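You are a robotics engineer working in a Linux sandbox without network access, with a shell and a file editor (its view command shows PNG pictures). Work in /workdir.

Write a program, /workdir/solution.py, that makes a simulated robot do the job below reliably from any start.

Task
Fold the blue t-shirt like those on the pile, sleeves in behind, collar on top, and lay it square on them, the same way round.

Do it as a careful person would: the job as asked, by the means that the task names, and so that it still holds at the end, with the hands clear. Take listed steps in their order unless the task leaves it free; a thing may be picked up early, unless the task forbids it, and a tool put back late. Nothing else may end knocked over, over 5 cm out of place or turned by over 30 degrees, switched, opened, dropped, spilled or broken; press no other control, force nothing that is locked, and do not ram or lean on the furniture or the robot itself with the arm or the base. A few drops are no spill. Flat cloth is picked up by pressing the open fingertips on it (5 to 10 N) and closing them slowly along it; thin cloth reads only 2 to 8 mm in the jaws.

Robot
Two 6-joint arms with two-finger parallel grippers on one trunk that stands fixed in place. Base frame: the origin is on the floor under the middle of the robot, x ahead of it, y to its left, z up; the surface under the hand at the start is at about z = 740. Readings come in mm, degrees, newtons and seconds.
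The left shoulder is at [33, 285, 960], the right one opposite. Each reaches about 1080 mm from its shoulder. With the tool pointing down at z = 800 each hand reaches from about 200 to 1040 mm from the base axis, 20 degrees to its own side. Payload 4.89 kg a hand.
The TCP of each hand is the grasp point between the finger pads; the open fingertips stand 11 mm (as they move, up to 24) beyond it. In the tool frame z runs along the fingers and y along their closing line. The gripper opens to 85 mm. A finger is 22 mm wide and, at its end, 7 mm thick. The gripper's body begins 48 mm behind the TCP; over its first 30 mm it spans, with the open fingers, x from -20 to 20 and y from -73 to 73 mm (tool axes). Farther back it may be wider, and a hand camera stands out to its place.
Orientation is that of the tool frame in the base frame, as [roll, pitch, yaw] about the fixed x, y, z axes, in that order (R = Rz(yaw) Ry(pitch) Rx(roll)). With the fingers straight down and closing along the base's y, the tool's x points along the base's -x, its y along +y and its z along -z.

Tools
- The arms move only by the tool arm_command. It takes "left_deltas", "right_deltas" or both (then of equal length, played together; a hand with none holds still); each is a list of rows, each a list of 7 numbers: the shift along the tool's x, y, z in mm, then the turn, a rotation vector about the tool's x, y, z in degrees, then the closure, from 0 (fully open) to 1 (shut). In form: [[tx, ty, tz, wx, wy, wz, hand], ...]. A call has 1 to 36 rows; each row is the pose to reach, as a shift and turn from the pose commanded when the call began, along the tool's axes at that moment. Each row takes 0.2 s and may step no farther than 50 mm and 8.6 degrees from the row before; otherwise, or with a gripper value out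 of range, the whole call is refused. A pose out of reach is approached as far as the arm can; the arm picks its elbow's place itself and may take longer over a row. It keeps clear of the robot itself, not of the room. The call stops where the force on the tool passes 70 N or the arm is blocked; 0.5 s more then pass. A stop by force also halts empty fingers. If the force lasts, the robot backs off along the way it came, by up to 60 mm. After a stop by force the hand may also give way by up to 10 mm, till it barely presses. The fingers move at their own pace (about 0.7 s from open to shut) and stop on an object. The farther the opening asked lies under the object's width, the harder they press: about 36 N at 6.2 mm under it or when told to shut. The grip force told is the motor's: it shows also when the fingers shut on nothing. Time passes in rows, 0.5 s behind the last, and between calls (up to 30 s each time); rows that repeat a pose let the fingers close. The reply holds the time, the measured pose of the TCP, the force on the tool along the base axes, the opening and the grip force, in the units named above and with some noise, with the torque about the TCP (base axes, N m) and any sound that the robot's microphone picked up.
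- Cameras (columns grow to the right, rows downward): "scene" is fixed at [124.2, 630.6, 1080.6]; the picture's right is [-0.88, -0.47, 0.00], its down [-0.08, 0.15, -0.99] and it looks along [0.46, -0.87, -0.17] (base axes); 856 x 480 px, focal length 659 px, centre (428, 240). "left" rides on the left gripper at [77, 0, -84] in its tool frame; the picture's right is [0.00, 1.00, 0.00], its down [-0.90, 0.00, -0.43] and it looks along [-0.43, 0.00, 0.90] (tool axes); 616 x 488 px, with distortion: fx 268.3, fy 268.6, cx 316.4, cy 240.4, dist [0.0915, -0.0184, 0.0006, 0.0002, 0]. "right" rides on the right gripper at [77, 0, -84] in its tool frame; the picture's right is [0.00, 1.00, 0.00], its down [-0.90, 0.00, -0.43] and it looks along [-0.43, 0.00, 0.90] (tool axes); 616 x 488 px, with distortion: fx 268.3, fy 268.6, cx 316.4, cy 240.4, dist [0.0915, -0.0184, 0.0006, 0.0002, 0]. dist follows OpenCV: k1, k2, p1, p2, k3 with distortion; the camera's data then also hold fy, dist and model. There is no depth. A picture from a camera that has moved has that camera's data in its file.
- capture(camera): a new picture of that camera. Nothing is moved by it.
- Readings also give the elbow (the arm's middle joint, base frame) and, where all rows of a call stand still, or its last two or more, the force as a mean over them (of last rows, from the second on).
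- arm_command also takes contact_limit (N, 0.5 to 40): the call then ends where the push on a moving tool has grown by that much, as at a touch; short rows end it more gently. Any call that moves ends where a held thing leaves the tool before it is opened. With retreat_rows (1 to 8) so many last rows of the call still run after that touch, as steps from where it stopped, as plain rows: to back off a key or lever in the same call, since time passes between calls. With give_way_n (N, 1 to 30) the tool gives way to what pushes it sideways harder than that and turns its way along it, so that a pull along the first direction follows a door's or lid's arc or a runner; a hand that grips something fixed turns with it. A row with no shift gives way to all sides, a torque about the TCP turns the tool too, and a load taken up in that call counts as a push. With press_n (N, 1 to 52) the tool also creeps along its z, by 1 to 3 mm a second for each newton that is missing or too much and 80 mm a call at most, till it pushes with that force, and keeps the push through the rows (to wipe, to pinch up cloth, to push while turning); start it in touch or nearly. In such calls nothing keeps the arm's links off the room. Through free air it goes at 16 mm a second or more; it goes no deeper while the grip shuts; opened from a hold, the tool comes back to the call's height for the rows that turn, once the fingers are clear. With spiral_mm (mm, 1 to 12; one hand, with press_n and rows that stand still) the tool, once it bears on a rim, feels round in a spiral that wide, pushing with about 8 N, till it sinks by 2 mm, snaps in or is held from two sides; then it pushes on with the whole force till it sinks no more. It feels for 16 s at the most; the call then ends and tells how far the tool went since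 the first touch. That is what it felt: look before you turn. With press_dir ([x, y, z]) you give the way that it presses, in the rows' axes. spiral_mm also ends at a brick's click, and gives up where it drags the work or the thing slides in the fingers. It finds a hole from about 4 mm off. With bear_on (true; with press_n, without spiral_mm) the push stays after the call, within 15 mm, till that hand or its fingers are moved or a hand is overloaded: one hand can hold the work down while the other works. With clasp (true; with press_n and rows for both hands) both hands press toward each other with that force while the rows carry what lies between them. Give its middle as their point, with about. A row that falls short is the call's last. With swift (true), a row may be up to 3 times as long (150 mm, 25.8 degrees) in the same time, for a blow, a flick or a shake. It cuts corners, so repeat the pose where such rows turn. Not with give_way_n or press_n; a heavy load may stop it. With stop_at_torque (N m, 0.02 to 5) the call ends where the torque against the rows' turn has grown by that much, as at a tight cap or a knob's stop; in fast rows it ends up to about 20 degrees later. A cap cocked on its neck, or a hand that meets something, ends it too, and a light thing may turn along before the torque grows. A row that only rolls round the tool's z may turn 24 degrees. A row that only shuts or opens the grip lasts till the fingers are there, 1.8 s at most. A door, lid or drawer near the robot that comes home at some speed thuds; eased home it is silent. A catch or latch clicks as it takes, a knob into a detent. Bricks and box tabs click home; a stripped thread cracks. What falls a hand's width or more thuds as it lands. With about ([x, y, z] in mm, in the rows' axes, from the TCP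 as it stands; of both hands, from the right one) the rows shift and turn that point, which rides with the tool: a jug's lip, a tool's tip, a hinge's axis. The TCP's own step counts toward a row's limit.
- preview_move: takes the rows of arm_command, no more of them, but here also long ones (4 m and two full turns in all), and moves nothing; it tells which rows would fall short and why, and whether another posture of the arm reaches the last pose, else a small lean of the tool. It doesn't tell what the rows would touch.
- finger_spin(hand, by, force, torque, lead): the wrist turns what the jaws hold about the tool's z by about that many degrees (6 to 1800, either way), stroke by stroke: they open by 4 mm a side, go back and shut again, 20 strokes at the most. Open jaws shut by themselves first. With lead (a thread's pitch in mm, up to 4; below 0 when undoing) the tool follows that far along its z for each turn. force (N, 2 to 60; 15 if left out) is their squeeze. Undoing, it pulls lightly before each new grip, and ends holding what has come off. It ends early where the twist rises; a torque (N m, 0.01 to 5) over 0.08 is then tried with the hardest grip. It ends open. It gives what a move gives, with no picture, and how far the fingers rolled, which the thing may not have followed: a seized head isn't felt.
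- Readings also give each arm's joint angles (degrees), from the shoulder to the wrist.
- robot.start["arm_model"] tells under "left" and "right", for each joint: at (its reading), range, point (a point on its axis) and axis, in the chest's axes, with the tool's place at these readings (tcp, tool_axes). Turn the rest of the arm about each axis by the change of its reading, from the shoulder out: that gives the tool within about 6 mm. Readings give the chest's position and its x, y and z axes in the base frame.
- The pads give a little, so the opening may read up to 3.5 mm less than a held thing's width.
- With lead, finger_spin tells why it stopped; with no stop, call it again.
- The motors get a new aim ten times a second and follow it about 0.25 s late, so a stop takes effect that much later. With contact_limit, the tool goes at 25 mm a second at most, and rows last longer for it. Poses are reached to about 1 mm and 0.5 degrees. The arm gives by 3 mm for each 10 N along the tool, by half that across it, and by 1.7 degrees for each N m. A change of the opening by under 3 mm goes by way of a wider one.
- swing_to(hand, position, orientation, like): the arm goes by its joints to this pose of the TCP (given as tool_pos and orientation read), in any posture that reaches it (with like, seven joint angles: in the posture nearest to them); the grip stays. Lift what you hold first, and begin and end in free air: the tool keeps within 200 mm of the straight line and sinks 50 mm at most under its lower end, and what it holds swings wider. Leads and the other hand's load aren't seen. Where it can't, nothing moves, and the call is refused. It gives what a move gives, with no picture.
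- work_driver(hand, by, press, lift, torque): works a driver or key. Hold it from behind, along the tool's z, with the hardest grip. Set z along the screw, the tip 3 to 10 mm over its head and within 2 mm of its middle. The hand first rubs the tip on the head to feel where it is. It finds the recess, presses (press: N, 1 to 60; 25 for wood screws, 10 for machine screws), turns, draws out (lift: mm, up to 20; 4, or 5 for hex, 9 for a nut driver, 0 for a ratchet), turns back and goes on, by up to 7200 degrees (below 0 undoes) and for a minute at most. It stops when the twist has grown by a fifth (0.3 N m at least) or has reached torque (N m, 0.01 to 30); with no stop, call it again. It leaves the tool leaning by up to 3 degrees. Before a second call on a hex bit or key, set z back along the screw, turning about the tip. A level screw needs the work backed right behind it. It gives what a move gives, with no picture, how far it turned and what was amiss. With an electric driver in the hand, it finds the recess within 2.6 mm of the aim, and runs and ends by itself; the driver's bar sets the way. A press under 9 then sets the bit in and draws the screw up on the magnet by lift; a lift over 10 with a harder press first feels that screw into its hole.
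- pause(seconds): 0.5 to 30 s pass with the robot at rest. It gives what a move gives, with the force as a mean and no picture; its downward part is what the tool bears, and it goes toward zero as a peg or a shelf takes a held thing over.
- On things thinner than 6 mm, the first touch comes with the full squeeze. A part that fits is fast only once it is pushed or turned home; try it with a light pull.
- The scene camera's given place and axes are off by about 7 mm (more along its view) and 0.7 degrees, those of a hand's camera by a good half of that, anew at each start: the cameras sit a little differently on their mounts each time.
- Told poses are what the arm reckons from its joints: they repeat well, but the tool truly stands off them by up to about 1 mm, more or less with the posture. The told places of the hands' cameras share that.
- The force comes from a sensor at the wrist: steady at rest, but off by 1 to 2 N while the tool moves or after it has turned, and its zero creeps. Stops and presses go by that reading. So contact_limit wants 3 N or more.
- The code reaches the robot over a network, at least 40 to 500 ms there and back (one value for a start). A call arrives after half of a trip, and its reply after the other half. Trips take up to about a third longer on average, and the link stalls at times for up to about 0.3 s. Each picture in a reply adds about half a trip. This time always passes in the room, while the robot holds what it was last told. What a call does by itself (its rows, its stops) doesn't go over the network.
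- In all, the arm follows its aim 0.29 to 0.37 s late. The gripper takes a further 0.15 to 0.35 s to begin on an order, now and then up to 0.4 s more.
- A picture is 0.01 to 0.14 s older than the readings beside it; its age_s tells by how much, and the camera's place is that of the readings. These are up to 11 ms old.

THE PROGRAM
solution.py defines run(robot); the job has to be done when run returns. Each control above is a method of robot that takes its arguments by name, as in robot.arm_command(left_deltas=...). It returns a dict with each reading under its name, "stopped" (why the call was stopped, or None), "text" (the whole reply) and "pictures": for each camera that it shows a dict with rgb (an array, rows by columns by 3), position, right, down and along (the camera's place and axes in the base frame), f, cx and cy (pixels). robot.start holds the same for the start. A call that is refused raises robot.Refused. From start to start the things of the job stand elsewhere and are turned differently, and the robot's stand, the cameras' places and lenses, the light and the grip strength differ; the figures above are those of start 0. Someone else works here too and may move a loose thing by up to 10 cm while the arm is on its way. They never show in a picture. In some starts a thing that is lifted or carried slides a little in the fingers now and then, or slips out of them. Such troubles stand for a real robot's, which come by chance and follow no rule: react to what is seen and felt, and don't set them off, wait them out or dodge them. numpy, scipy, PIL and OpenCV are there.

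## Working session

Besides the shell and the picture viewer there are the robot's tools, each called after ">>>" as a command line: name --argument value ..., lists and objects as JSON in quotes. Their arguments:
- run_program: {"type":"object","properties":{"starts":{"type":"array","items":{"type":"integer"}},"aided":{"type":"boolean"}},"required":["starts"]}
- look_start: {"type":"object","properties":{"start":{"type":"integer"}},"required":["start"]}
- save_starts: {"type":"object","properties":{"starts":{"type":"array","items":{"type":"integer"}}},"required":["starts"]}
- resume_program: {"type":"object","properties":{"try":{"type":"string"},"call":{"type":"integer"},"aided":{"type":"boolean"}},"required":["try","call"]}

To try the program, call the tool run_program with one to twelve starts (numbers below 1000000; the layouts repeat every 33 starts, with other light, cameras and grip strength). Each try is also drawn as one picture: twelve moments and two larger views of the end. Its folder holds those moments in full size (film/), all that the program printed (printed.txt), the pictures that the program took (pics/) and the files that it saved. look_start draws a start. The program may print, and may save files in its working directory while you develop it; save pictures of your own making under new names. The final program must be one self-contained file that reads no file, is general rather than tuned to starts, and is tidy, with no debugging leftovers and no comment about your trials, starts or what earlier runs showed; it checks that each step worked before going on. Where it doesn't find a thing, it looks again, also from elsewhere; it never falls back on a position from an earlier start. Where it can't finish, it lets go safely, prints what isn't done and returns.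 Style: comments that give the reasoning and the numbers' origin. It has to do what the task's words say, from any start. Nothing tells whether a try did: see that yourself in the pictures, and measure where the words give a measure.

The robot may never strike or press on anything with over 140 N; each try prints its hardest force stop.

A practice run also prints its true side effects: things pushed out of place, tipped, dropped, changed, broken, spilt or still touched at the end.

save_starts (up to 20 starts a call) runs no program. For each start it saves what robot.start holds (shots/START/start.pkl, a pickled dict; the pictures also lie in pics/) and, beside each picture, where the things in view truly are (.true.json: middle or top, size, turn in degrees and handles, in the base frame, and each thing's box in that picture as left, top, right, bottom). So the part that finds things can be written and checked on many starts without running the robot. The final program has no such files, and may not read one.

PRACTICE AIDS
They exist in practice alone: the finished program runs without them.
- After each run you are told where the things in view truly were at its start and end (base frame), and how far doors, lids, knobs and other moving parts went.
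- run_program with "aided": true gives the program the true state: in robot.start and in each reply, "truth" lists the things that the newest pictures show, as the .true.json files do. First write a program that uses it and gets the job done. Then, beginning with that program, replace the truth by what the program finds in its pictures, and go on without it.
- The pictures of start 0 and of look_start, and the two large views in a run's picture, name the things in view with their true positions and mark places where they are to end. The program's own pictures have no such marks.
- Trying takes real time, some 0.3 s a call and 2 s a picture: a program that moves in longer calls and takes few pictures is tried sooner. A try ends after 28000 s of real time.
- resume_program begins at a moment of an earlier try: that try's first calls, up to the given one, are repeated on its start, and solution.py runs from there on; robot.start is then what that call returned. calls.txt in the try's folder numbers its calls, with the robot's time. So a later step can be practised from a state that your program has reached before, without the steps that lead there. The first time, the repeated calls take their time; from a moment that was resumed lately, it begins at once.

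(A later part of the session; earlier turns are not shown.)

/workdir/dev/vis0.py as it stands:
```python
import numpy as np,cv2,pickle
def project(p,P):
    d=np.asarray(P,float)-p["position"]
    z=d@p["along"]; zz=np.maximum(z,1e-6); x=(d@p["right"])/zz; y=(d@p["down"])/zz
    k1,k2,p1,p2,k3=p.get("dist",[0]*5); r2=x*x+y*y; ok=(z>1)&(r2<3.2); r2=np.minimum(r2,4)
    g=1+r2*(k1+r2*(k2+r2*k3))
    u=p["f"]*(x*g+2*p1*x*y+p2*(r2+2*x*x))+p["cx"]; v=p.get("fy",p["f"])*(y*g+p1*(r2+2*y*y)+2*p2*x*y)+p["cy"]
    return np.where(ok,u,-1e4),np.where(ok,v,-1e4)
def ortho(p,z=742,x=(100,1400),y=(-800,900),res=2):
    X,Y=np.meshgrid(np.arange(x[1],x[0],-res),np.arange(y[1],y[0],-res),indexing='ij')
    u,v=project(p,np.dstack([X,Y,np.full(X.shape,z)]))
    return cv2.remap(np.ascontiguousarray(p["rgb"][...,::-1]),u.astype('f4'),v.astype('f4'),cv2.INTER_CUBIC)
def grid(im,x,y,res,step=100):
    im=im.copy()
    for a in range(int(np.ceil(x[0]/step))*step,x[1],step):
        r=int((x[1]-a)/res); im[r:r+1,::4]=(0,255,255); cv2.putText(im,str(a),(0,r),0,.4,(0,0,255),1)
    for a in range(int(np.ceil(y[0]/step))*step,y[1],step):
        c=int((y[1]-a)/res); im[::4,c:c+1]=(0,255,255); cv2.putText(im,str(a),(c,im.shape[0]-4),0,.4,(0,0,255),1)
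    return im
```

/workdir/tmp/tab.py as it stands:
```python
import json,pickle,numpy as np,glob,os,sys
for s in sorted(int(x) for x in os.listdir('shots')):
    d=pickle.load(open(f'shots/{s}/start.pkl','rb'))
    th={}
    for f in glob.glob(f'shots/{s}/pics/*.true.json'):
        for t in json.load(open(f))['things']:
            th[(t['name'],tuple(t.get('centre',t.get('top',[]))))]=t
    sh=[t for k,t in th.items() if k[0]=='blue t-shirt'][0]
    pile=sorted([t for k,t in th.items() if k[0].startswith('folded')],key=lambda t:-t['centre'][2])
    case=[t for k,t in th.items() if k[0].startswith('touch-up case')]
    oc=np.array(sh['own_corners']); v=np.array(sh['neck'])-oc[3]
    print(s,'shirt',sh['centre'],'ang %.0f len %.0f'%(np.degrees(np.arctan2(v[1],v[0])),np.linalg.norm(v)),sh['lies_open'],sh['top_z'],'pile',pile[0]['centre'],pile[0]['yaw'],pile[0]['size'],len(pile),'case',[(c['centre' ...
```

```bash
cd /workdir/dev; cat p3_see.py dbg.py ecommon.py e3.py e4.py e5.py
```

```text
class Patch:
    """A square-pixel map of part of a level plane; rows run along x, columns along y."""

    def __init__(self, centre, half, step):
        self.step, self.origin = step, np.asarray(centre[:2], float) - half
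        ticks = np.arange(0, 2 * half, step)
        self.xy = np.stack(np.meshgrid(ticks, ticks, indexing="ij"), -1) + self.origin

    def sample(self, image, xy):
        index = np.clip(np.rint((xy - self.origin) / self.step).astype(int), 0, len(image) - 1)
        return image[index[..., 0], index[..., 1]]

    def outline(self, mask, spacing=4.0):
        """The largest blob's outline, anticlockwise, as evenly spaced points."""
        contours = cv2.findContours(mask.astype("u1"), cv2.RETR_EXTERNAL, cv2.CHAIN_APPROX_NONE)[0]
        points = max(contours, key=cv2.contourArea)[:, 0, ::-1] * self.step + self.origin
        return resample(ndimage.gaussian_filter1d(points, 1.0, axis=0, mode="wrap"), spacing)

    def fill(self, outline):
        mask = np.zeros(self.xy.shape[:2], "u1")
        corners = np.rint((outline - self.origin)[:, ::-1] / self.step).astype("i4")
        return cv2.fillPoly(mask, [corners], 1) > 0


def area_of(outline):
    after = np.roll(outline, -1, 0)
    return 0.5 * np.sum(outline[:, 0] * after[:, 1] - outline[:, 1] * after[:, 0])


def resample(outline, spacing):
    outline = outline if area_of(outline) > 0 else outline[::-1]
    ring = np.vstack([outline, outline[:1]])
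    length = np.r_[0, np.cumsum(np.linalg.norm(np.diff(ring, axis=0), axis=1))]
    ticks = np.linspace(0, length[-1], max(int(length[-1] / spacing), 8), endpoint=False)
    return np.column_stack([np.interp(ticks, length, column) for column in ring.T])


class View:
    """One picture with its camera's place."""

    def __init__(self, picture, camera, correction=np.zeros(6)):
        self.camera, self.rgb = camera, np.asarray(picture["rgb"], "u1")
        self.told = (np.array(picture["position"], float),
                     np.column_stack([picture[k] for k in ("right", "down", "along")]))
        self.position, self.axes = self.corrected(correction)
        self.lens = np.array([[picture["f"], 0, picture["cx"]],
                              [0, picture.get("fy", picture["f"]), picture["cy"]], [0, 0, 1]], float)
        self.distortion = np.array(picture.get("dist", np.zeros(5)), float)
        self.clear = self.unhidden()

    def corrected(self, correction):
        """Place and axes after a small shift (mm) and turn (degrees) in the camera's own axes."""
        position, axes = self.told
        return position + axes @ correction[:3], axes @ Rotation.from_rotvec(correction[3:], degrees=True).as_matrix()

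    def unhidden(self):
        """Pixels that the hand's own fingers leave free: these are dark and rise from the lower edge,
        to no higher than the picture's middle."""
        bright = cv2.GaussianBlur(self.rgb, (0, 0), 1.5).max(2)
        dark = bright < 0.55 * np.percentile(bright, 80)
        dark[:len(dark) // 2 + 10] = False
        dark = cv2.morphologyEx(dark.astype("u1"), cv2.MORPH_CLOSE, np.ones((15, 15), "u1"))
        labels = ndimage.label(dark)[0]
        fingers = np.isin(labels, labels[-1][labels[-1] > 0])
        return cv2.dilate(fingers.astype("u1"), np.ones((19, 19), "u1")) == 0

    def pixels(self, points):
        local = (points - self.position) @ self.axes
        x, y = np.moveaxis(local[..., :2] / np.maximum(local[..., 2:], 1.0), -1, 0)
        k1, k2, p1, p2, k3 = self.distortion
        r2 = np.minimum(x * x + y * y, 3.0)       # the lens model turns back far outside the picture
        gain = 1 + r2 * (k1 + r2 * (k2 + r2 * k3))
        u = self.lens[0, 0] * (x * gain + 2 * p1 * x * y + p2 * (r2 + 2 * x * x)) + self.lens[0, 2]
        v = self.lens[1, 1] * (y * gain + 2 * p2 * x * y + p1 * (r2 + 2 * y * y)) + self.lens[1, 2]
        return np.where(r2 < 3.0, u, -99).astype("f4"), np.where(r2 < 3.0, v, -99).astype("f4")

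    def from_above(self, patch, height):
        """The picture laid onto the plane so high over the table, and where it covers that plane."""
        u, v = self.pixels(np.dstack([patch.xy, np.full(patch.xy.shape[:2], TABLE + height)]))
        seen = cv2.remap(self.clear.astype("f4"), u, v, cv2.INTER_LINEAR) > 0.99
        return cv2.remap(self.rgb, u, v, cv2.INTER_LINEAR), seen

    def colours(self, patch, height):
        """Masks of the patch: seen, blue cloth, bare table, and not blue but bright (print).
        The table is grey, so its colour tells each picture's cast and exposure."""
        image, seen = self.from_above(patch, height)
        log = np.log(cv2.GaussianBlur(image.astype("f4"), (0, 0), 0.8) + 12)
        blue, green, light = log[..., 2] - log[..., 0], log[..., 1] - log[..., ::2].mean(2), log.mean(2)
        grey = seen & (abs(blue) < 0.25) & (abs(green) < 0.1) & (light > np.log(85))
        if grey.sum() > 200:
            blue, green, light = (c - np.median(c[grey]) for c in (blue, green, light))
        else:
            light = light - np.log(170)
        cloth = seen & (blue > 0.26) & (green < 0.42 * blue)
        table = seen & (abs(blue) < 0.1) & (abs(green) < 0.055) & (light > -0.55) & (light < 0.3)
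        return seen, cloth, table, seen & (blue < 0.26) & (light > -0.15)


def landmarks(view, patch):
    """SIFT features of the view from above, which looks alike from any pose, with their rays."""
    image, seen = view.from_above(patch, 20.0)
    grey = cv2.createCLAHE(2.0).apply(image[..., 0])
    mask = cv2.erode(seen.astype("u1"), np.ones((11, 11), "u1"))
    keys, codes = cv2.SIFT_create(900, contrastThreshold=0.025, enable_precise_upscale=True).detectAndCompute(grey, mask)
    xy = np.array([k.pt[::-1] for k in keys]).reshape(-1, 2) * patch.step + patch.origin
    rays = unit(np.column_stack([xy, np.full(len(xy), TABLE + 20.0)]) - view.position) @ view.axes
    return xy, rays, codes


def calibrate(views, centre):
    """The hand cameras sit about 4 mm and 0.4 degrees off their told places, which is 6 mm on the
    table. Find the corrections that make the rays to the same landmark meet."""
    patch = Patch(centre, 640, 1.6)
    marks = [landmarks(view, patch) for view in views]
    pairs = []
    for a, b in combinations(range(len(views)), 2):
        if min(len(marks[a][0]), len(marks[b][0])) < 2:
            continue
        found = cv2.BFMatcher().knnMatch(marks[a][2], marks[b][2], k=2)
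        i, j = np.array([(m.queryIdx, m.trainIdx) for m, n in found if m.distance < 0.75 * n.distance], int).reshape(-1, 2).T
        near = np.linalg.norm(marks[a][0][i] - marks[b][0][j], axis=1) < 90
        pairs.append((a, b, marks[a][1][i[near]], marks[b][1][j[near]]))

    def misses(x):
        places = [view.corrected(x.reshape(2, 6)[HANDS.index(view.camera)]) for view in views]
        gaps = [unit(np.cross(ra @ places[a][1].T, rb @ places[b][1].T)) @ (places[a][0] - places[b][0])
                for a, b, ra, rb in pairs]
        gaps = np.concatenate([[0.0], *gaps])
        # False matches count little (Cauchy, 1 mm); the told places count by their stated errors.
        return np.r_[np.sign(gaps) * np.sqrt(np.log1p(gaps ** 2)), x / np.tile([2.5] * 3 + [0.25] * 3, 2)]

    return dict(zip(HANDS, least_squares(misses, np.zeros(12), max_nfev=40).x.reshape(2, 6)))


import time as _time, pickle as _pickle
_T0=_time.time()
def LOG(*a):
    with open("log.txt","a") as f: print(*a,file=f)
class Spy:
    """dev wrapper: logs calls, saves pictures"""
    def __init__(s,robot):
        s._r=robot; s.Refused=robot.Refused; s.n=0; s.truth={}
        s.start=dict(robot.start)
        if "left_tool_pos" not in s.start: s.start.update(robot.pause(seconds=0.5))
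        if "arm_model" not in s.start: s.start["arm_model"]=ARM_MODEL
        s._t(s.start)
    def _t(s,r):
        seen={}
        for t in r.get("truth") or []:
            if t["name"].startswith("folded") and t["centre"][2]<785: continue
            s.truth[t["name"]]=t
            if t["name"]=="blue t-shirt": seen=t
        return seen
    def __getattr__(s,name):
        f=getattr(s._r,name)
        def g(**k):
            r=f(**k); s.n+=1; t=s._t(r)
            if name=="capture":
                p=dict(r["pictures"][k["camera"]]); p["truth"]=r.get("truth"); p["camera"]=k["camera"]; p["read"]=getattr(s,"_last",None) if "_last" in s.__dict__ else None
                _pickle.dump(p,open("c%03d_%s.pkl"%(s.n,k["camera"]),"wb"))
                LOG(s.n,"capture",k["camera"],{a:t[a] for a in("own_corners","neck","lies_open","top_z")} if t else "")
            elif "left_tool_pos" in r:
                s._last={a:b for a,b in r.items() if a not in("pictures","truth")}
                rows=len(k.get("left_deltas") or k.get("right_deltas") or [])
                extra=[l for l in r["text"].split("\n") if not l.startswith(("left_","right_","time_s","chest","left joints","right joints"))]
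                I=lambda v:" ".join("%.0f"%x for x in v)
                LOG(s.n,name[:5],rows,{a:b for a,b in k.items() if "deltas" not in a} or "","t=%.1f w=%.0f"%(r["time_s"],_time.time()-_T0),*["|%s p %s f %s g %s"%(h[0].upper(),I(r[h+"_tool_pos"])," ".join("%.1f"%x for x in r[h+"_force"]),r[h+"_gripper_width"]) for h in HANDS],*[e[:150] for e in extra])
            return r
        return g
ARM_MODEL={'left': {'at': [11.23, 2.79, 0.0, 99.53, 102.36, 89.93, 11.4], 'range': [[-170.0, 170.0], [-95.0, 112.0], [0.0, 0.0], [2.0, 164.0], [-66.0, 273.0], [-170.0, 170.0], [-175.0, 175.0]], 'point': [[60.0, 420.0, 0.0], [33.1, 284.6, 0.0], [33.1, 284.6, 0.0], [78.9, 409.1, 424.5], [454.6, 334.5, 340.8], [429.8, 209.9, 340.8], [528.0, 190.3, 240.9]], 'axis': [[0.0, 0.0, -1.0], [0.1948, 0.9808, 0.0], [0.0, 0.0, 0.0], [0.1948, 0.9808, 0.0], [-0.1948, -0.9808, 0.0], [0.9808, -0.1948, 0.0007], [-0.0004, 0.0013, 1.0]], 'slides': [False, False, False, False, False, False, False], 'tcp': [528.0, 190.1, 98.9], 'tool_axes': [[-1.0, -0.0029, -0.0004], [-0.0029, 1.0, -0.0013], [0.0004, -0.0013, -1.0]]}, 'right': {'at': [2.16, 3.78, 0.0, 96.52, 100.29, 90.0, 2.18], 'range': [[-170.0, 170.0], [-95.0, 112.0], [0.0, 0.0], [2.0, 164.0], [-66.0, 273.0], [-170.0, 170.0], [-175.0, 175.0]], 'point': [[60.0, -420.0, 0.0], [54.8, -282.1, 0.0], [54.8, -282.1, 0.0], [87.7, -412.0, 424.1], [473.1, -397.4, 354.0], [468.4, -270.5, 354.0], [568.3, -266.8, 254.0]], 'axis': [[0.0, 0.0, 1.0], [-0.0376, 0.9993, 0.0], [0.0, 0.0, 0.0], [-0.0376, 0.9993, 0.0], [0.0376, -0.9993, 0.0], [-0.9993, -0.0376, 0.0002], [-0.0002, 0.0001, -1.0]], 'slides': [False, False, False, False, False, False, False], 'tcp': [568.2, -266.7, 111.9], 'tool_axes': [[-1.0, 0.0004, 0.0002], [0.0004, 1.0, 0.0001], [-0.0002, 0.0001, -1.0]]}}
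def both(pts,yaws,h,kind="free",speed=230,name=None):
    return Stop({k:(at(p,h),y) for k,p,y in zip(HANDS,pts,yaws)},kind,speed,name)
def look(b,c,height=400,spread=130):
    poses={}
    for h,s in zip(HANDS,(1,-1)):
        best=None
        for pitch in range(-10,50,5):
            for back in range(0,300,20):
                tip=at((c[0]+70-back,c[1]+s*spread),height); lean=np.array([pitch,0.])
                sp=b.arms[h].posture(tip,leaned(0,lean)[None])[0][0]
                if sp>15:
                    cost=back/20+abs(pitch+10-np.degrees(np.arctan(back/500)))/2
                    if best is None or cost<best[0]: best=(cost,np.r_[tip,0,lean])
        poses[h]=best[1]
    b.opening={h:85 for h in HANDS}
    b.play([(Stop(None),poses)])
    return [b.robot.capture(camera=h)["pictures"][h] for h in HANDS]
def inspect(b,pile):
    r=b.robot
    b.opening={h:85 for h in HANDS}
    b.play([(Stop(None),{"left":np.r_[at(pile+[60,0],260),0,-10,0],"right":np.r_[at(pile+[0,-330],130),90,0,25]})])
    r.capture(camera="left"); r.capture(camera="right")
    b.play([(Stop(None),{"left":np.r_[at(pile+[190,-40],100),160,-25,8],"right":np.r_[at(pile+[-40,-230],70),90,0,25]})])
    r.capture(camera="left"); r.capture(camera="right")
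def both(pts,yaws,h,kind="free",speed=230,name=None):
    return Stop({k:(at(p,h),y) for k,p,y in zip(HANDS,pts,yaws)},kind,speed,name)
def look(b,c,height=400,spread=130):
    poses={}
    for h,s in zip(HANDS,(1,-1)):
        best=None
        for pitch in range(-10,50,5):
            for back in range(0,300,20):
                tip=at((c[0]+70-back,c[1]+s*spread),height); lean=np.array([pitch,0.])
                sp=b.arms[h].posture(tip,leaned(0,lean)[None])[0][0]
                if sp>15:
                    cost=back/20+abs(pitch+10-np.degrees(np.arctan(back/500)))/2
                    if best is None or cost<best[0]: best=(cost,np.r_[tip,0,lean])
        poses[h]=best[1]
    b.opening={h:85 for h in HANDS}
    b.play([(Stop(None),poses)])
    return [b.robot.capture(camera=h)["pictures"][h] for h in HANDS]
def hang_lay(b,pts,yaws,width,end,direction,length,opening=50,rows=2,holdyaws=None,drag=50):
    d=heading(direction); n=heading(direction+90)
    if (pts[0]-pts[1])@n<0: n=-n
    turn=wrap(bearing(n)-bearing(pts[0]-pts[1]))
    y2=[y+turn for y in yaws]
    line=lambda back,w=width:[end-back*d+n*w/2,end-back*d-n*w/2]
    s=tip_shortfall(opening)
    stops=[both(pts,yaws,90,"pinch",name="over"),both(pts,yaws,3-s,"pinch",120,"down"),both(pts,yaws,120,"low",name="lift"),
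           both(line(length+drag-40),y2,length+30,name="hang"),both(line(length+drag-70),y2,length-10),both(line(drag+30),y2,50,"low"),both(line(0),y2,8,"low",120,"laid"),both(line(0),y2,70,"low",name="up")]
    t=_time.process_time(); cost,route=b.plan(stops); LOG("plan",cost,_time.process_time()-t,[(s.name,[np.round(p[h][3:]).tolist() for h in p]) for s,p in route if s.name])
    b.opening={h:opening for h in HANDS}
    b.play(route,"over"); b.play(route,"down")
    b.grip({h:0 for h in HANDS},rows,press_n=6)
    b.play(route,"hang"); b.robot.capture(camera="scene")
    b.play(route,"laid"); b.grip({h:35 for h in HANDS}); b.play(route)
def run(robot):
    r=Spy(robot); b=Body(r)
    t=r.truth["blue t-shirt"]; key=int(t["centre"][0])
    look(b,t["centre"],450,200)
    case=r.truth["touch-up case"]["centre"]; pile=np.array(r.truth["folded blue t-shirt"]["centre"][:2]); ex=case[0]-435
    b.ground=lambda xy:np.where(np.abs(xy-pile).max(-1)<130,805.,740.)
    o=np.array(t["own_corners"][3][:2]); v=np.array(t["neck"][:2])-o
    a=bearing(v)-bearing((6,200)); F=lambda x,y:o+(x-559)*heading(a)+(y+121)*heading(a+90)
    ym=(pile[1]-105+case[1]+100)/2
    hang_lay(b,[F(537,103),F(580,-135)],[a-90,a+110],285,np.array([ex+330,ym+100]),45,385)
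    t=r.truth["blue t-shirt"]; look(b,[ex+250,ym]); r.capture(camera="scene")
    t=r.truth["blue t-shirt"]; hA,hB,sB,sA=[np.array(p[:2]) for p in t["own_corners"]]; neck=np.array(t["neck"][:2])
    phi=bearing(hB-hA)-90; u=heading(phi); w=heading(phi+90)
    V={524:"hemdiag",517:"hemperp",478:"cuff",558:"shoulder",501:"shoulderperp",486:"hemalong",464:"cuff",484:"hemdiag"}[key]; LOG(V)
    cx=ex+260
    if V.startswith("hem"):
        pts=[hB+12*u-16*w,hA-5*u+14*w]
        yaws={"hemdiag":[phi-45,phi+45],"hemperp":[phi-90,phi+90],"hemalong":[phi,phi]}[V]
        hang_lay(b,pts,yaws,250,np.array([cx,ym-190]),-90,385,45,1 if key==484 else 3)
    elif V=="cuff":
        pts=[sB+8*u,sA+5*heading(-45)]
        hang_lay(b,pts,[45,135],400,np.array([cx,ym+160]),90,385,55,2)
    else:
        pts=[neck-50*heading(45)+35*heading(135),sA+(neck-sA)*.35+5*heading(45)]
        hang_lay(b,pts,[100,45] if V=="shoulder" else [10,135],215,np.array([cx,ym+160]),90,375,45,2)
    look(b,[cx,ym]); r.capture(camera="scene")
    look(b,[cx,ym],300,110)
def fold(b,pts,ends,yaws,opening=42,lift=0.42,drop=10,rows=2):
    s=tip_shortfall(opening)
    stops=[both(pts,yaws,70,"pinch",name="over"),both(pts,yaws,3-s,"pinch",120,"down")]
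    for a in (45,90,135,180):
        k=(1-np.cos(np.radians(a)))/2
        stops.append(Stop({h:(at(p+(e-p)*k,drop*k+np.linalg.norm(e-p)*lift*np.sin(np.radians(a))),y) for h,p,e,y in zip(HANDS,pts,ends,yaws)},"low",150,"a%d"%a))
    stops.append(both(ends,yaws,80,"low",name="up"))
    cost,route=b.plan(stops); LOG("plan",round(cost,1),[(s.name,[np.round(p[h][3:]).tolist() for h in p]) for s,p in route if s.name in("down","a180")])
    b.opening={h:opening for h in HANDS}
    b.play(route,"over"); b.play(route,"down")
    b.grip({h:0 for h in HANDS},rows,press_n=6)
    b.play(route,"a180"); b.robot.capture(camera="scene"); b.grip({h:30 for h in HANDS}); b.play(route)
def run(robot):
    r=Spy(robot); b=Body(r)
    t=r.truth["blue t-shirt"]; key=int(t["centre"][0])
    O,phi,A,B={594:((569,149),95,[(795,68),(735,-248)],[(425,10),(478,-268)]),495:((467,108),93,[(693,15),(625,-298)],[(316,0),(378,-312)])}[key]
    O=np.array(O,float); v=heading(phi); u=heading(phi-90)
    for P,s in((A,1),(B,-1)):
        P=[np.array(p,float) for p in P]
        E=[p-2*((p-O)@u-s*88)*u for p in P]
        fold(b,P,E,[phi,phi])
        look(b,O-205*v-[30,0],330,110); r.capture(camera="scene")
def run(robot):
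    r=Spy(robot); b=Body(r)
    pile=np.array([499.,308]); d=heading(-3); n=heading(87)
    b.ground=lambda xy:np.where((np.abs(xy-pile)<[125,105]).all(-1),805.,740.)
    pts=[np.array([640.,111]),np.array([499.,92])]; yaws=[97,97]; y2=[177,177]; w=150; op=45
    line=lambda s:[pile+s*d+n*w/2,pile+s*d-n*w/2]
    v=heading(97)
    stops=[both(pts,yaws,90,"pinch",name="over"),both(pts,yaws,3-tip_shortfall(op),"pinch",120,"down"),
      both([p-30*v for p in pts],yaws,120,"low",150),both([p-200*v for p in pts],yaws,330,speed=180),both([p-230*v for p in pts],yaws,450,speed=180,name="hang"),
      both([(p-230*v+q)/2 for p,q in zip(pts,line(110))],[137,137],455,speed=180),both(line(110),y2,450,speed=180,name="above"),
      both(line(75),y2,422,speed=120),both(line(-20),y2,340,speed=150),both(line(-110),y2,250,speed=150,name="turn"),both(line(-20),y2,180,"low",120),both(line(63),y2,82,"low",120,"laid"),both(line(63),y2,160,"low",name="up")]
    cost,route=b.plan(stops); LOG("plan",round(cost,1),[(s.name,[np.round(p[h][3:]).tolist() for h in p]) for s,p in route if s.name])
    b.opening={h:op for h in HANDS}
    b.play(route,"over"); b.play(route,"down"); b.grip({h:0 for h in HANDS},2,press_n=6)
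    for k in("hang","above","turn","laid"):
        b.play(route,k); r.capture(camera="scene"); r.capture(camera="right")
    b.grip({h:30 for h in HANDS}); b.play(route)
    inspect(b,pile)
```

```bash
cd /workdir; cat dev/fake.py dev/load.py tmp/show.py tmp/caps.py tmp/mont.py; python3 tmp/tab.py; cat runs/007_start0/calls.txt | tail -30; ls runs/007_start0 runs/006_start0 runs/008_start0
```

```text
"""kinematics-only stand-in for the robot, to catch exceptions and refused rows offline"""
import pickle,json,glob,numpy as np
from scipy.spatial.transform import Rotation as Ro
class Fake:
    class Refused(Exception): pass
    def __init__(s,n,ns):
        s.start=pickle.load(open(f'/workdir/shots/{n}/start.pkl','rb'))
        s.start['truth']=[t for f in glob.glob(f'/workdir/shots/{n}/pics/*.true.json') for t in json.load(open(f))['things']]
        s.st=dict(s.start); s.st['text']=''; s.ns=ns
        s.arms={h:ns['Arm'](dict(s.start['arm_model'][h],chest=np.array(s.start['chest position']))) for h in('left','right')}
    def arm_command(s,**k):
        st=dict(s.st); B={}
        for h in('left','right'):
            rows=k.get(h+'_deltas')
            p=np.array(st[h+'_tool_pos']);R=Ro.from_euler('xyz',st[h+'_orientation'],degrees=True)
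            if not rows:
                M=R.as_matrix(); B[h]=[s.arms[h].posture(p+24*M[:,2],M[None])[3]]*36; continue
            assert len(rows)<=36; prev=np.zeros(7); B[h]=[]; n=len(rows)
            for r in np.array(rows):
                if np.linalg.norm(r[:3]-prev[:3])>50 or (Ro.from_rotvec(prev[3:6],degrees=True).inv()*Ro.from_rotvec(r[3:6],degrees=True)).magnitude()>np.radians(8.6): raise s.Refused(str((prev,r)))
                prev=r; M=(R*Ro.from_rotvec(r[3:6],degrees=True)).as_matrix(); q=p+R.apply(r[:3])
                sp,spin,bend,balls=s.arms[h].posture(q+24*M[:,2],M[None]); B[h].append(balls)
                if sp[0]<0 or abs(spin[0])>175: print('  !!',h,'spare',sp.round(),'spin',spin.round(),q.round())
            st[h+'_tool_pos']=q.round(1).tolist(); st[h+'_orientation']=Ro.from_matrix(M).as_euler('xyz',degrees=True).tolist(); st[h+'_gripper_width']=max(85*(1-r[6]),3.5)
            e=balls[0,13]-s.arms[h].base; st[h+'_joint angles']=[-s.arms[h].side*np.degrees(np.arctan2(e[1],e[0])),0,0,0,0,0,spin[0]]
        g=min(s.ns['gaps_between'](a,b)[0,0] for a,b in zip(B['left'],B['right']))
        if g<0: print('  !! gap',g)
        st['time_s']+=.6+.2*n; s.st=st; return st
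    def pause(s,**k): return s.st
    def capture(s,camera): return s.st
import glob,pickle,sys,time
sys.path[:0]=['/workdir/tmp']
from mont import mont
for _f in sorted(glob.glob('/workdir/dev/p[0-9]_*.py')): exec(compile(open(_f).read(),_f,'exec'))
def cap(run,c): return pickle.load(open(glob.glob(f'/workdir/runs/{run}/c{int(c):03d}_*.pkl')[0],'rb'))
def V(run,c,corr=None):
    p=cap(run,c); return View(p,p['camera'],corr[p['camera']] if corr else np.zeros(6))
def start(s): return pickle.load(open(f'/workdir/shots/{s}/start.pkl','rb'))
np.set_printoptions(precision=2,suppress=True,linewidth=180)
"""show.py out cols res size run:call ... : ortho of captures centred on the shirt"""
import sys,glob; sys.path[:0]=['/workdir/dev','/workdir/tmp']
from vis0 import *; from mont import mont
out,cols,res,size=sys.argv[1],int(sys.argv[2]),float(sys.argv[3]),int(sys.argv[4])
ims=[]
for a in sys.argv[5:]:
    r,c=a.split(':'); p=pickle.load(open(glob.glob(f'/workdir/runs/{r}/c{int(c):03d}_*.pkl')[0],'rb'))
    t=[t for t in p['truth'] or [] if t['name']=='blue t-shirt']
    if t: c=t[0]['centre']; z=745 if c[2]<790 else 815
    else: c=p['position']+p['along']*(745-p['position'][2])/p['along'][2]; z=745
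    x=(int(c[0]-size/2),int(c[0]+size/2)); y=(int(c[1]-size/2),int(c[1]+size/2))
    ims.append(grid(ortho(p,z,x,y,res),x,y,res))
cv2.imwrite(out,mont(ims,cols,1,sys.argv[5:]))
"""caps.py out cols scale run [calls...] raw captures"""
import sys,glob,pickle; sys.path[:0]=['/workdir/tmp']
from mont import *
fs=sorted(glob.glob(f'/workdir/runs/{sys.argv[4]}/c[0-9]*.pkl'))
if sys.argv[5:]: fs=[f for f in fs if int(f.split('/')[-1][1:4]) in map(int,sys.argv[5:])]
ims=[pickle.load(open(f,'rb'))['rgb'][...,::-1].copy() for f in fs]
ims=[cv2.resize(i,(616,345),interpolation=cv2.INTER_AREA) if i.shape[1]>700 else i for i in ims]
cv2.imwrite(sys.argv[1],mont(ims,int(sys.argv[2]),float(sys.argv[3]),[f.split('/')[-1][:-4] for f in fs]))
import cv2,numpy as np,sys
def mont(ims,cols,scale=1.0,labels=None):
    out=[]
    for i,im in enumerate(ims):
        if isinstance(im,str): im=cv2.imread(im)
        im=cv2.resize(im,None,fx=scale,fy=scale,interpolation=cv2.INTER_AREA) if scale!=1 else im.copy()
        if im.ndim==2: im=cv2.cvtColor(im,cv2.COLOR_GRAY2BGR)
        if labels: cv2.putText(im,str(labels[i]),(3,16),0,0.5,(0,0,255),2)
        out.append(im)
    h=max(i.shape[0] for i in out);w=max(i.shape[1] for i in out)
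    rows=(len(out)+cols-1)//cols
    M=np.zeros((rows*h,cols*w,3),np.uint8)
    for i,im in enumerate(out):
        M[i//cols*h:i//cols*h+im.shape[0],i%cols*w:i%cols*w+im.shape[1]]=im
    return M
if __name__=='__main__':
    o,cols,s=sys.argv[1],int(sys.argv[2]),float(sys.argv[3]);f=sys.argv[4:]
    cv2.imwrite(o,mont(f,cols,s,['/'.join(x.replace('/pics','').split('/')[-2:])[:-4] for x in f]))
0 shirt [524.0, -29.0, 766.0] ang 88 len 200 0.24 813.0 pile [499.0, 308.0, 792.0] -93.0 [189.0, 229.0, 21.0] 2 case [([785.0, -445.0, 755.0], -90.0)] chest 960.0 f 268.3 (488, 616, 3) [528.1, 190.1, 1058.8] [568.2, -266.6, 1072.0] -179.8
1 shirt [464.0, -84.0, 766.0] ang 96 len 199 0.24 813.0 pile [423.0, 244.0, 792.0] -101.0 [189.0, 229.0, 21.0] 3 case [([685.0, -495.0, 755.0], -90.0)] chest 959.8 f 268.3 (488, 616, 3) [537.1, 159.7, 1052.4] [691.5, -411.1, 1014.9] 180.0
2 shirt [785.0, -289.0, 766.0] ang 160 len 200 0.24 813.0 pile [607.0, -45.0, 792.0] -50.0 [189.0, 229.0, 21.0] 3 case [] chest 959.7 f 268.3 (488, 616, 3) [644.5, 48.6, 1011.2] [473.4, -413.3, 997.9] -179.9
3 shirt [517.0, 12.0, 766.0] ang 102 len 199 0.24 813.0 pile [591.0, 350.0, 792.0] -94.0 [189.0, 229.0, 21.0] 3 case [] chest 960.1 f 268.3 (488, 616, 3) [677.4, 364.5, 1086.4] [534.2, -169.8, 1100.5] 180.0
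4 shirt [478.0, -126.0, 766.0] ang 116 len 200 0.24 813.0 pile [462.0, 179.0, 792.0] -95.0 [189.0, 229.0, 21.0] 3 case [([735.0, -545.0, 755.0], -90.0)] chest 960.1 f 268.3 (488, 616, 3) [550.7, 103.0, 1043.1] [551.2, -438.9, 1078.3] 180.0
5 shirt [486.0, -219.0, 766.0] ang 116 len 199 0.24 813.0 pile [539.0, 84.0, 792.0] -107.0 [189.0, 229.0, 21.0] 3 case [([685.0, -645.0, 755.0], -90.0)] chest 960.1 f 268.3 (488, 616, 3) [557.2, -57.8, 1031.2] [480.0, -503.6, 1095.5] 180.0
6 shirt [558.0, -231.0, 766.0] ang 111 len 200 0.24 813.0 pile [512.0, 73.0, 792.0] -86.0 [189.0, 229.0, 21.0] 3 case [([785.0, -645.0, 755.0], -90.0)] chest 960.2 f 268.3 (488, 616, 3) [560.2, 20.4, 1078.5] [534.9, -517.9, 1086.8] -180.0
7 shirt [666.0, -31.0, 766.0] ang 163 len 200 0.24 813.0 pile [508.0, 252.0, 792.0] -38.0 [189.0, 229.0, 21.0] 3 case [] chest 959.9 f 268.3 (488, 616, 3) [588.0, 283.8, 1044.1] [508.2, -236.0, 1102.0] 180.0
8 shirt [501.0, -63.0, 766.0] ang 100 len 200 0.24 813.0 pile [566.0, 228.0, 792.0] -93.0 [189.0, 229.0, 21.0] 3 case [([735.0, -495.0, 755.0], -90.0)] chest 960.0 f 268.3 (488, 616, 3) [545.0, 131.6, 997.0] [665.5, -313.4, 1093.8] 180.0
9 shirt [660.0, -90.0, 766.0] ang 107 len 200 0.24 813.0 pile [668.0, 249.0, 792.0] -95.0 [189.0, 229.0, 21.0] 3 case [] chest 960.0 f 268.3 (488, 616, 3) [610.7, 234.8, 1013.3] [608.9, -294.6, 1098.0] -180.0
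10 shirt [780.0, -110.0, 766.0] ang 142 len 200 0.23 813.0 pile [575.0, 135.0, 792.0] -61.0 [189.0, 229.0, 21.0] 3 case [] chest 960.0 f 268.3 (488, 616, 3) [593.6, 183.9, 1031.7] [700.2, -347.3, 1053.9] -179.9
11 shirt [367.0, -36.0, 766.0] ang 126 len 200 0.24 813.0 pile [381.0, 264.0, 792.0] -83.0 [189.0, 229.0, 21.0] 3 case [([635.0, -445.0, 755.0], -90.0)] chest 960.2 f 268.3 (488, 616, 3) [649.2, 252.9, 1071.2] [631.4, -235.6, 1035.9] 179.9
12 shirt [484.0, -65.0, 766.0] ang 134 len 200 0.24 813.0 pile [454.0, 258.0, 792.0] -90.0 [189.0, 229.0, 21.0] 3 case [([685.0, -495.0, 755.0], -90.0)] chest 959.9 f 268.3 (488, 616, 3) [672.7, 244.1, 1011.3] [680.5, -310.7, 999.6] -179.9
13 shirt [385.0, -196.0, 766.0] ang 102 len 199 0.24 813.0 pile [393.0, 146.0, 792.0] -89.0 [189.0, 229.0, 21.0] 3 case [([635.0, -595.0, 755.0], -90.0)] chest 960.2 f 268.3 (488, 616, 3) [597.0, 62.4, 1018.1] [532.7, -448.0, 1091.1] -180.0
14 shirt [394.0, -306.0, 766.0] ang 107 len 200 0.24 813.0 pile [411.0, 0.0, 792.0] -97.0 [189.0, 229.0, 21.0] 3 case [([635.0, -745.0, 755.0], -90.0)] chest 960.1 f 268.3 (488, 616, 3) [467.3, -80.9, 1057.9] [396.0, -518.6, 1021.5] 180.0
15 shirt [742.0, 133.0, 766.0] ang 121 len 200 0.24 813.0 pile [752.0, 432.0, 792.0] -103.0 [189.0, 229.0, 21.0] 3 case [] chest 960.1 f 268.3 (488, 616, 3) [579.7, 470.1, 1017.6] [543.5, -136.7, 1081.0] -180.0
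16 shirt [494.0, -42.0, 766.0] ang 113 len 200 0.24 813.0 pile [570.0, 276.0, 792.0] -96.0 [189.0, 229.0, 21.0] 3 case [([735.0, -445.0, 755.0], -90.0)] chest 960.0 f 268.3 (488, 616, 3) [725.5, 331.5, 1004.8] [668.8, -273.6, 1037.2] -180.0
17 shirt [529.0, -119.0, 766.0] ang 112 len 200 0.24 813.0 pile [460.0, 124.0, 792.0] -94.0 [189.0, 229.0, 21.0] 3 case [([735.0, -595.0, 755.0], -90.0)] chest 959.9 f 268.3 (488, 616, 3) [609.7, 30.0, 1015.2] [619.3, -460.5, 1011.7] -179.9
18 shirt [567.0, -41.0, 766.0] ang 89 len 199 0.24 813.0 pile [599.0, 292.0, 792.0] -86.0 [189.0, 229.0, 21.0] 3 case [([785.0, -445.0, 755.0], -90.0)] chest 960.0 f 268.3 (488, 616, 3) [507.8, 237.5, 1089.2] [600.5, -255.7, 1055.2] 179.9
19 shirt [486.0, -29.0, 766.0] ang 121 len 200 0.24 813.0 pile [497.0, 243.0, 792.0] -100.0 [189.0, 229.0, 21.0] 3 case [] chest 960.0 f 268.3 (488, 616, 3) [529.8, 182.2, 1090.9] [506.5, -240.1, 1093.0] -180.0
20 shirt [429.0, -45.0, 766.0] ang 94 len 199 0.24 813.0 pile [534.0, 283.0, 792.0] -87.0 [189.0, 229.0, 21.0] 3 case [([685.0, -445.0, 755.0], -90.0)] chest 959.9 f 268.3 (488, 616, 3) [678.4, 302.3, 1042.7] [682.2, -327.7, 1016.4] 180.0
21 shirt [587.0, -160.0, 766.0] ang 121 len 199 0.24 813.0 pile [546.0, 131.0, 792.0] -93.0 [189.0, 229.0, 21.0] 2 case [([785.0, -595.0, 755.0], -90.0)] chest 960.0 f 268.3 (488, 616, 3) [548.0, 115.8, 1054.2] [568.2, -478.8, 1029.6] -180.0
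22 shirt [629.0, 281.0, 766.0] ang 139 len 200 0.24 813.0 pile [479.0, 528.0, 792.0] -56.0 [189.0, 229.0, 21.0] 3 case [] chest 960.0 f 268.3 (488, 616, 3) [460.7, 463.4, 1023.3] [559.0, 42.8, 1068.0] -180.0
23 shirt [602.0, -131.0, 766.0] ang 103 len 200 0.24 813.0 pile [565.0, 200.0, 792.0] -95.0 [189.0, 229.0, 21.0] 3 case [([835.0, -545.0, 755.0], -90.0)] chest 960.0 f 268.3 (488, 616, 3) [619.3, 126.0, 1070.9] [680.1, -330.4, 1037.2] -179.9
24 shirt [473.0, -185.0, 766.0] ang 128 len 200 0.24 813.0 pile [538.0, 64.0, 792.0] -72.0 [189.0, 229.0, 21.0] 3 case [([685.0, -645.0, 755.0], -90.0)] chest 959.9 f 268.3 (488, 616, 3) [560.8, 20.6, 1057.4] [491.7, -579.9, 1080.9] -179.9
25 shirt [437.0, -137.0, 766.0] ang 117 len 200 0.24 813.0 pile [519.0, 173.0, 792.0] -92.0 [189.0, 229.0, 21.0] 3 case [([685.0, -545.0, 755.0], -90.0)] chest 959.9 f 268.3 (488, 616, 3) [591.2, 153.1, 1097.3] [609.5, -419.6, 1038.3] 180.0
26 shirt [488.0, -36.0, 766.0] ang 90 len 200 0.24 813.0 pile [509.0, 235.0, 792.0] -103.0 [189.0, 229.0, 21.0] 2 case [([685.0, -495.0, 755.0], -90.0)] chest 959.9 f 268.3 (488, 616, 3) [572.0, 222.3, 1073.4] [617.9, -311.8, 998.9] -179.9
27 shirt [407.0, -183.0, 766.0] ang 112 len 200 0.24 813.0 pile [374.0, 161.0, 792.0] -88.0 [189.0, 229.0, 21.0] 3 case [([635.0, -595.0, 755.0], -90.0)] chest 960.1 f 268.3 (488, 616, 3) [560.2, 22.7, 1089.5] [414.1, -443.8, 1033.7] -179.9
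28 shirt [522.0, -182.0, 766.0] ang 94 len 199 0.24 813.0 pile [449.0, 132.0, 792.0] -92.0 [189.0, 229.0, 21.0] 3 case [([735.0, -595.0, 755.0], -90.0)] chest 960.2 f 268.3 (488, 616, 3) [556.3, 59.6, 1058.4] [541.0, -511.2, 1052.7] -179.9
29 shirt [849.0, 283.0, 766.0] ang 179 len 200 0.24 813.0 pile [615.0, 476.0, 792.0] -41.0 [189.0, 229.0, 21.0] 3 case [] chest 960.1 f 268.3 (488, 616, 3) [517.2, 474.2, 1042.5] [559.5, -31.1, 1080.2] -180.0
30 shirt [537.0, -164.0, 766.0] ang 101 len 200 0.24 813.0 pile [543.0, 168.0, 792.0] -89.0 [189.0, 229.0, 21.0] 3 case [([735.0, -595.0, 755.0], -90.0)] chest 960.0 f 268.3 (488, 616, 3) [552.7, 92.4, 1015.3] [568.2, -410.4, 1028.7] 180.0
31 shirt [756.0, -18.0, 766.0] ang 108 len 200 0.24 813.0 pile [851.0, 276.0, 792.0] -97.0 [189.0, 229.0, 21.0] 3 case [] chest 959.8 f 268.3 (488, 616, 3) [674.1, 339.8, 1039.0] [668.6, -269.7, 998.0] -180.0
32 shirt [621.0, -78.0, 766.0] ang 116 len 199 0.24 813.0 pile [618.0, 242.0, 792.0] -99.0 [189.0, 229.0, 21.0] 3 case [([835.0, -495.0, 755.0], -90.0)] chest 960.2 f 268.3 (488, 616, 3) [634.0, 275.9, 1012.2] [573.0, -354.4, 1105.3] 180.0
33 shirt [524.0, -29.0, 766.0] ang 88 len 200 0.24 813.0 pile [499.0, 308.0, 792.0] -93.0 [189.0, 229.0, 21.0] 3 case [([785.0, -445.0, 755.0], -90.0)] chest 959.8 f 268.3 (488, 616, 3) [704.0, 348.4, 1000.3] [531.2, -179.6, 1027.5] 180.0
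34 shirt [464.0, -84.0, 766.0] ang 96 len 199 0.24 813.0 pile [423.0, 244.0, 792.0] -101.0 [189.0, 229.0, 21.0] 2 case [([685.0, -495.0, 755.0], -90.0)] chest 959.9 f 268.3 (488, 616, 3) [586.6, 240.4, 1025.7] [603.6, -304.0, 1016.6] 180.0
35 shirt [785.0, -289.0, 766.0] ang 160 len 200 0.24 813.0 pile [607.0, -45.0, 792.0] -50.0 [189.0, 229.0, 21.0] 3 case [] chest 960.1 f 268.3 (488, 616, 3) [560.7, -12.9, 1045.7] [500.9, -502.0, 1014.1] 180.0
66 shirt [524.0, -29.0, 766.0] ang 88 len 200 0.24 813.0 pile [499.0, 308.0, 792.0] -93.0 [189.0, 229.0, 21.0] 3 case [([785.0, -445.0, 755.0], -90.0)] chest 960.1 f 268.3 (488, 616, 3) [605.0, 316.8, 1085.3] [583.7, -186.4, 1004.2] -180.0
1000 shirt [780.0, -110.0, 766.0] ang 142 len 200 0.23 813.0 pile [575.0, 135.0, 792.0] -61.0 [189.0, 229.0, 21.0] 3 case [] chest 960.0 f 268.3 (488, 616, 3) [629.8, 156.6, 1012.9] [558.0, -298.6, 1084.1] -180.0
23 52.0 s arm_command
24 55.4 s arm_command
25 55.5 s capture
26 55.6 s capture
27 55.8 s capture
28 57.4 s arm_command
29 57.5 s capture
30 57.6 s capture
31 61.3 s arm_command
32 62.8 s arm_command
33 69.5 s arm_command
34 73.0 s arm_command
35 73.0 s capture
36 74.6 s arm_command
37 75.9 s arm_command
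38 79.3 s arm_command
39 79.4 s capture
40 79.5 s capture
41 79.6 s capture
42 83.1 s arm_command
43 84.6 s arm_command
44 91.0 s arm_command
45 93.3 s arm_command
46 93.4 s capture
47 95.9 s arm_command
48 97.2 s arm_command
49 100.6 s arm_command
50 100.6 s capture
51 100.8 s capture
52 100.9 s capture
runs/006_start0:
c002_left.pkl
c003_right.pkl
c008_scene.pkl
c013_left.pkl
c014_right.pkl
c015_scene.pkl
c020_scene.pkl
c025_left.pkl
c026_right.pkl
c027_scene.pkl
c029_left.pkl
c030_right.pkl
calls.txt
film
film.png
log.txt
pics
printed.txt
solution.py

runs/007_start0:
c005_scene.pkl
c009_left.pkl
c010_right.pkl
c011_scene.pkl
c016_scene.pkl
c020_left.pkl
c021_right.pkl
c022_scene.pkl
calls.txt
film
film.png
log.txt
pics
printed.txt
solution.py

runs/008_start0:
c005_scene.pkl
c006_right.pkl
c008_scene.pkl
c009_right.pkl
c011_scene.pkl
c012_right.pkl
c014_scene.pkl
c015_right.pkl
c019_left.pkl
c020_right.pkl
c023_left.pkl
c024_right.pkl
calls.txt
film
film.png
log.txt
pics
printed.txt
solution.py
```

View /workdir/start0/pics/000_left.png

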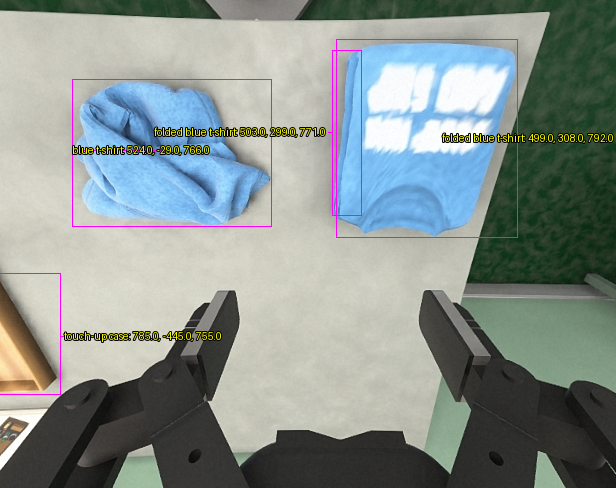

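```bash
cd /workdir; python3 tmp/show.py tmp/a.png 3 1.3 600 006_start0:14 006_start0:30 006_start12:30 007_start0:9 007_start0:21 008_start0:19; cat runs/007_start0/log.txt | cut -c1-220
```

```text
plan 0.7 [('down', [[-85.0, 0.0, 0.0], [-85.0, 0.0, 0.0]]), ('a180', [[-85.0, 0.0, 0.0], [-85.0, 0.0, 0.0]])]
1 arm_c 13  t=61.3 w=224 |L p 796 68 834 f -1.3 -2.1 -2.5 g 42.5 |R p 734 -248 834 f 2.0 -5.1 4.5 g 42.5
2 arm_c 4  t=62.8 w=227 |L p 795 68 765 f -1.8 -2.5 -2.0 g 42.5 |R p 735 -248 765 f 1.3 -4.8 4.7 g 42.5
3 arm_c 2 {'press_n': 6} t=69.5 w=260 |L p 795 67 766 f -3.2 -1.7 6.9 g 4.3 |R p 734 -248 767 f 2.4 -4.6 6.0 g 4.0
4 arm_c 14  t=73.0 w=279 |L p 536 47 770 f -1.2 -2.7 -1.1 g 4.3 |R p 650 -255 774 f 1.9 -4.5 6.2 g 4.0
5 capture scene {'own_corners': [[652.0, -273.0, 751.0], [472.0, -286.0, 742.0], [433.0, 49.0, 766.0], [535.0, 54.0, 751.0]], 'neck': [578.0, 143.0, 742.0], 'lies_open': 0.64, 'top_z': 776.0}
6 arm_c 1  t=74.6 w=289 |L p 536 47 769 f -1.7 -2.0 -1.9 g 30.2 |R p 650 -255 773 f 1.9 -5.0 4.3 g 29.9
7 arm_c 3  t=75.9 w=294 |L p 535 45 844 f -1.9 -1.8 -2.4 g 30.2 |R p 649 -255 844 f 1.7 -4.9 3.9 g 29.9
8 arm_c 13  t=79.3 w=298 |L p 632 55 1093 f 0.0 0.1 -1.2 g 85.0 |R p 631 -166 1093 f 0.0 -0.8 0.0 g 85.3
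9 capture left {'own_corners': [[637.0, -274.0, 759.0], [472.0, -286.0, 742.0], [434.0, 50.0, 766.0], [534.0, 45.0, 762.0]], 'neck': [578.0, 143.0, 742.0], 'lies_open': 0.64, 'top_z': 772.0}
10 capture right {'own_corners': [[637.0, -274.0, 759.0], [472.0, -286.0, 742.0], [434.0, 50.0, 766.0], [534.0, 45.0, 762.0]], 'neck': [578.0, 143.0, 742.0], 'lies_open': 0.64, 'top_z': 772.0}
11 capture scene {'own_corners': [[637.0, -274.0, 759.0], [472.0, -286.0, 742.0], [434.0, 50.0, 766.0], [534.0, 45.0, 762.0]], 'neck': [578.0, 143.0, 742.0], 'lies_open': 0.64, 'top_z': 772.0}
plan 0.7 [('down', [[-85.0, 0.0, 0.0], [-85.0, 0.0, 0.0]]), ('a180', [[-85.0, 0.0, 0.0], [-85.0, 0.0, 0.0]])]
12 arm_c 13  t=83.1 w=304 |L p 425 10 834 f -0.7 -1.9 -2.1 g 41.8 |R p 479 -268 834 f 1.5 -5.0 4.0 g 42.5
13 arm_c 4  t=84.6 w=308 |L p 425 10 766 f -1.6 -0.5 3.4 g 42.1 |R p 478 -269 764 f 0.9 -5.2 6.5 g 42.5
14 arm_c 2 {'press_n': 6} t=91.0 w=371 |L p 426 9 768 f 0.4 -2.0 5.4 g 4.0 |R p 478 -269 767 f 2.4 -5.1 6.1 g 3.6
15 arm_c 8  t=93.3 w=392 |L p 559 22 772 f -3.5 -1.7 3.0 g 4.0 |R p 556 -261 774 f 1.5 -4.9 5.3 g 3.6
16 capture scene {'own_corners': [[619.0, -282.0, 760.0], [556.0, -278.0, 758.0], [561.0, 63.0, 768.0], [546.0, 44.0, 746.0]], 'neck': [576.0, 141.0, 742.0], 'lies_open': 0.48, 'top_z': 777.0}
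17 arm_c 1  t=95.9 w=412 |L p 560 22 774 f -1.0 -2.2 -1.5 g 29.5 |R p 555 -261 774 f 1.9 -4.9 4.4 g 29.5
18 arm_c 3  t=97.2 w=419 |L p 558 22 840 f -1.7 -1.9 -2.2 g 29.9 |R p 557 -262 844 f 1.4 -5.7 3.7 g 29.5
19 arm_c 13  t=100.6 w=423 |L p 631 55 1094 f 0.4 -0.3 -0.7 g 85.3 |R p 631 -164 1094 f -0.2 -0.5 -0.1 g 85.3
20 capture left {'own_corners': [[619.0, -282.0, 760.0], [571.0, -274.0, 758.0], [561.0, 62.0, 774.0], [534.0, 45.0, 753.0]], 'neck': [576.0, 141.0, 742.0], 'lies_open': 0.49, 'top_z': 779.0}
21 capture right {'own_corners': [[619.0, -282.0, 760.0], [571.0, -274.0, 758.0], [561.0, 62.0, 774.0], [534.0, 45.0, 753.0]], 'neck': [576.0, 141.0, 742.0], 'lies_open': 0.49, 'top_z': 779.0}
22 capture scene {'own_corners': [[619.0, -282.0, 760.0], [571.0, -274.0, 758.0], [561.0, 62.0, 774.0], [534.0, 45.0, 753.0]], 'neck': [576.0, 141.0, 742.0], 'lies_open': 0.49, 'top_z': 779.0}
```

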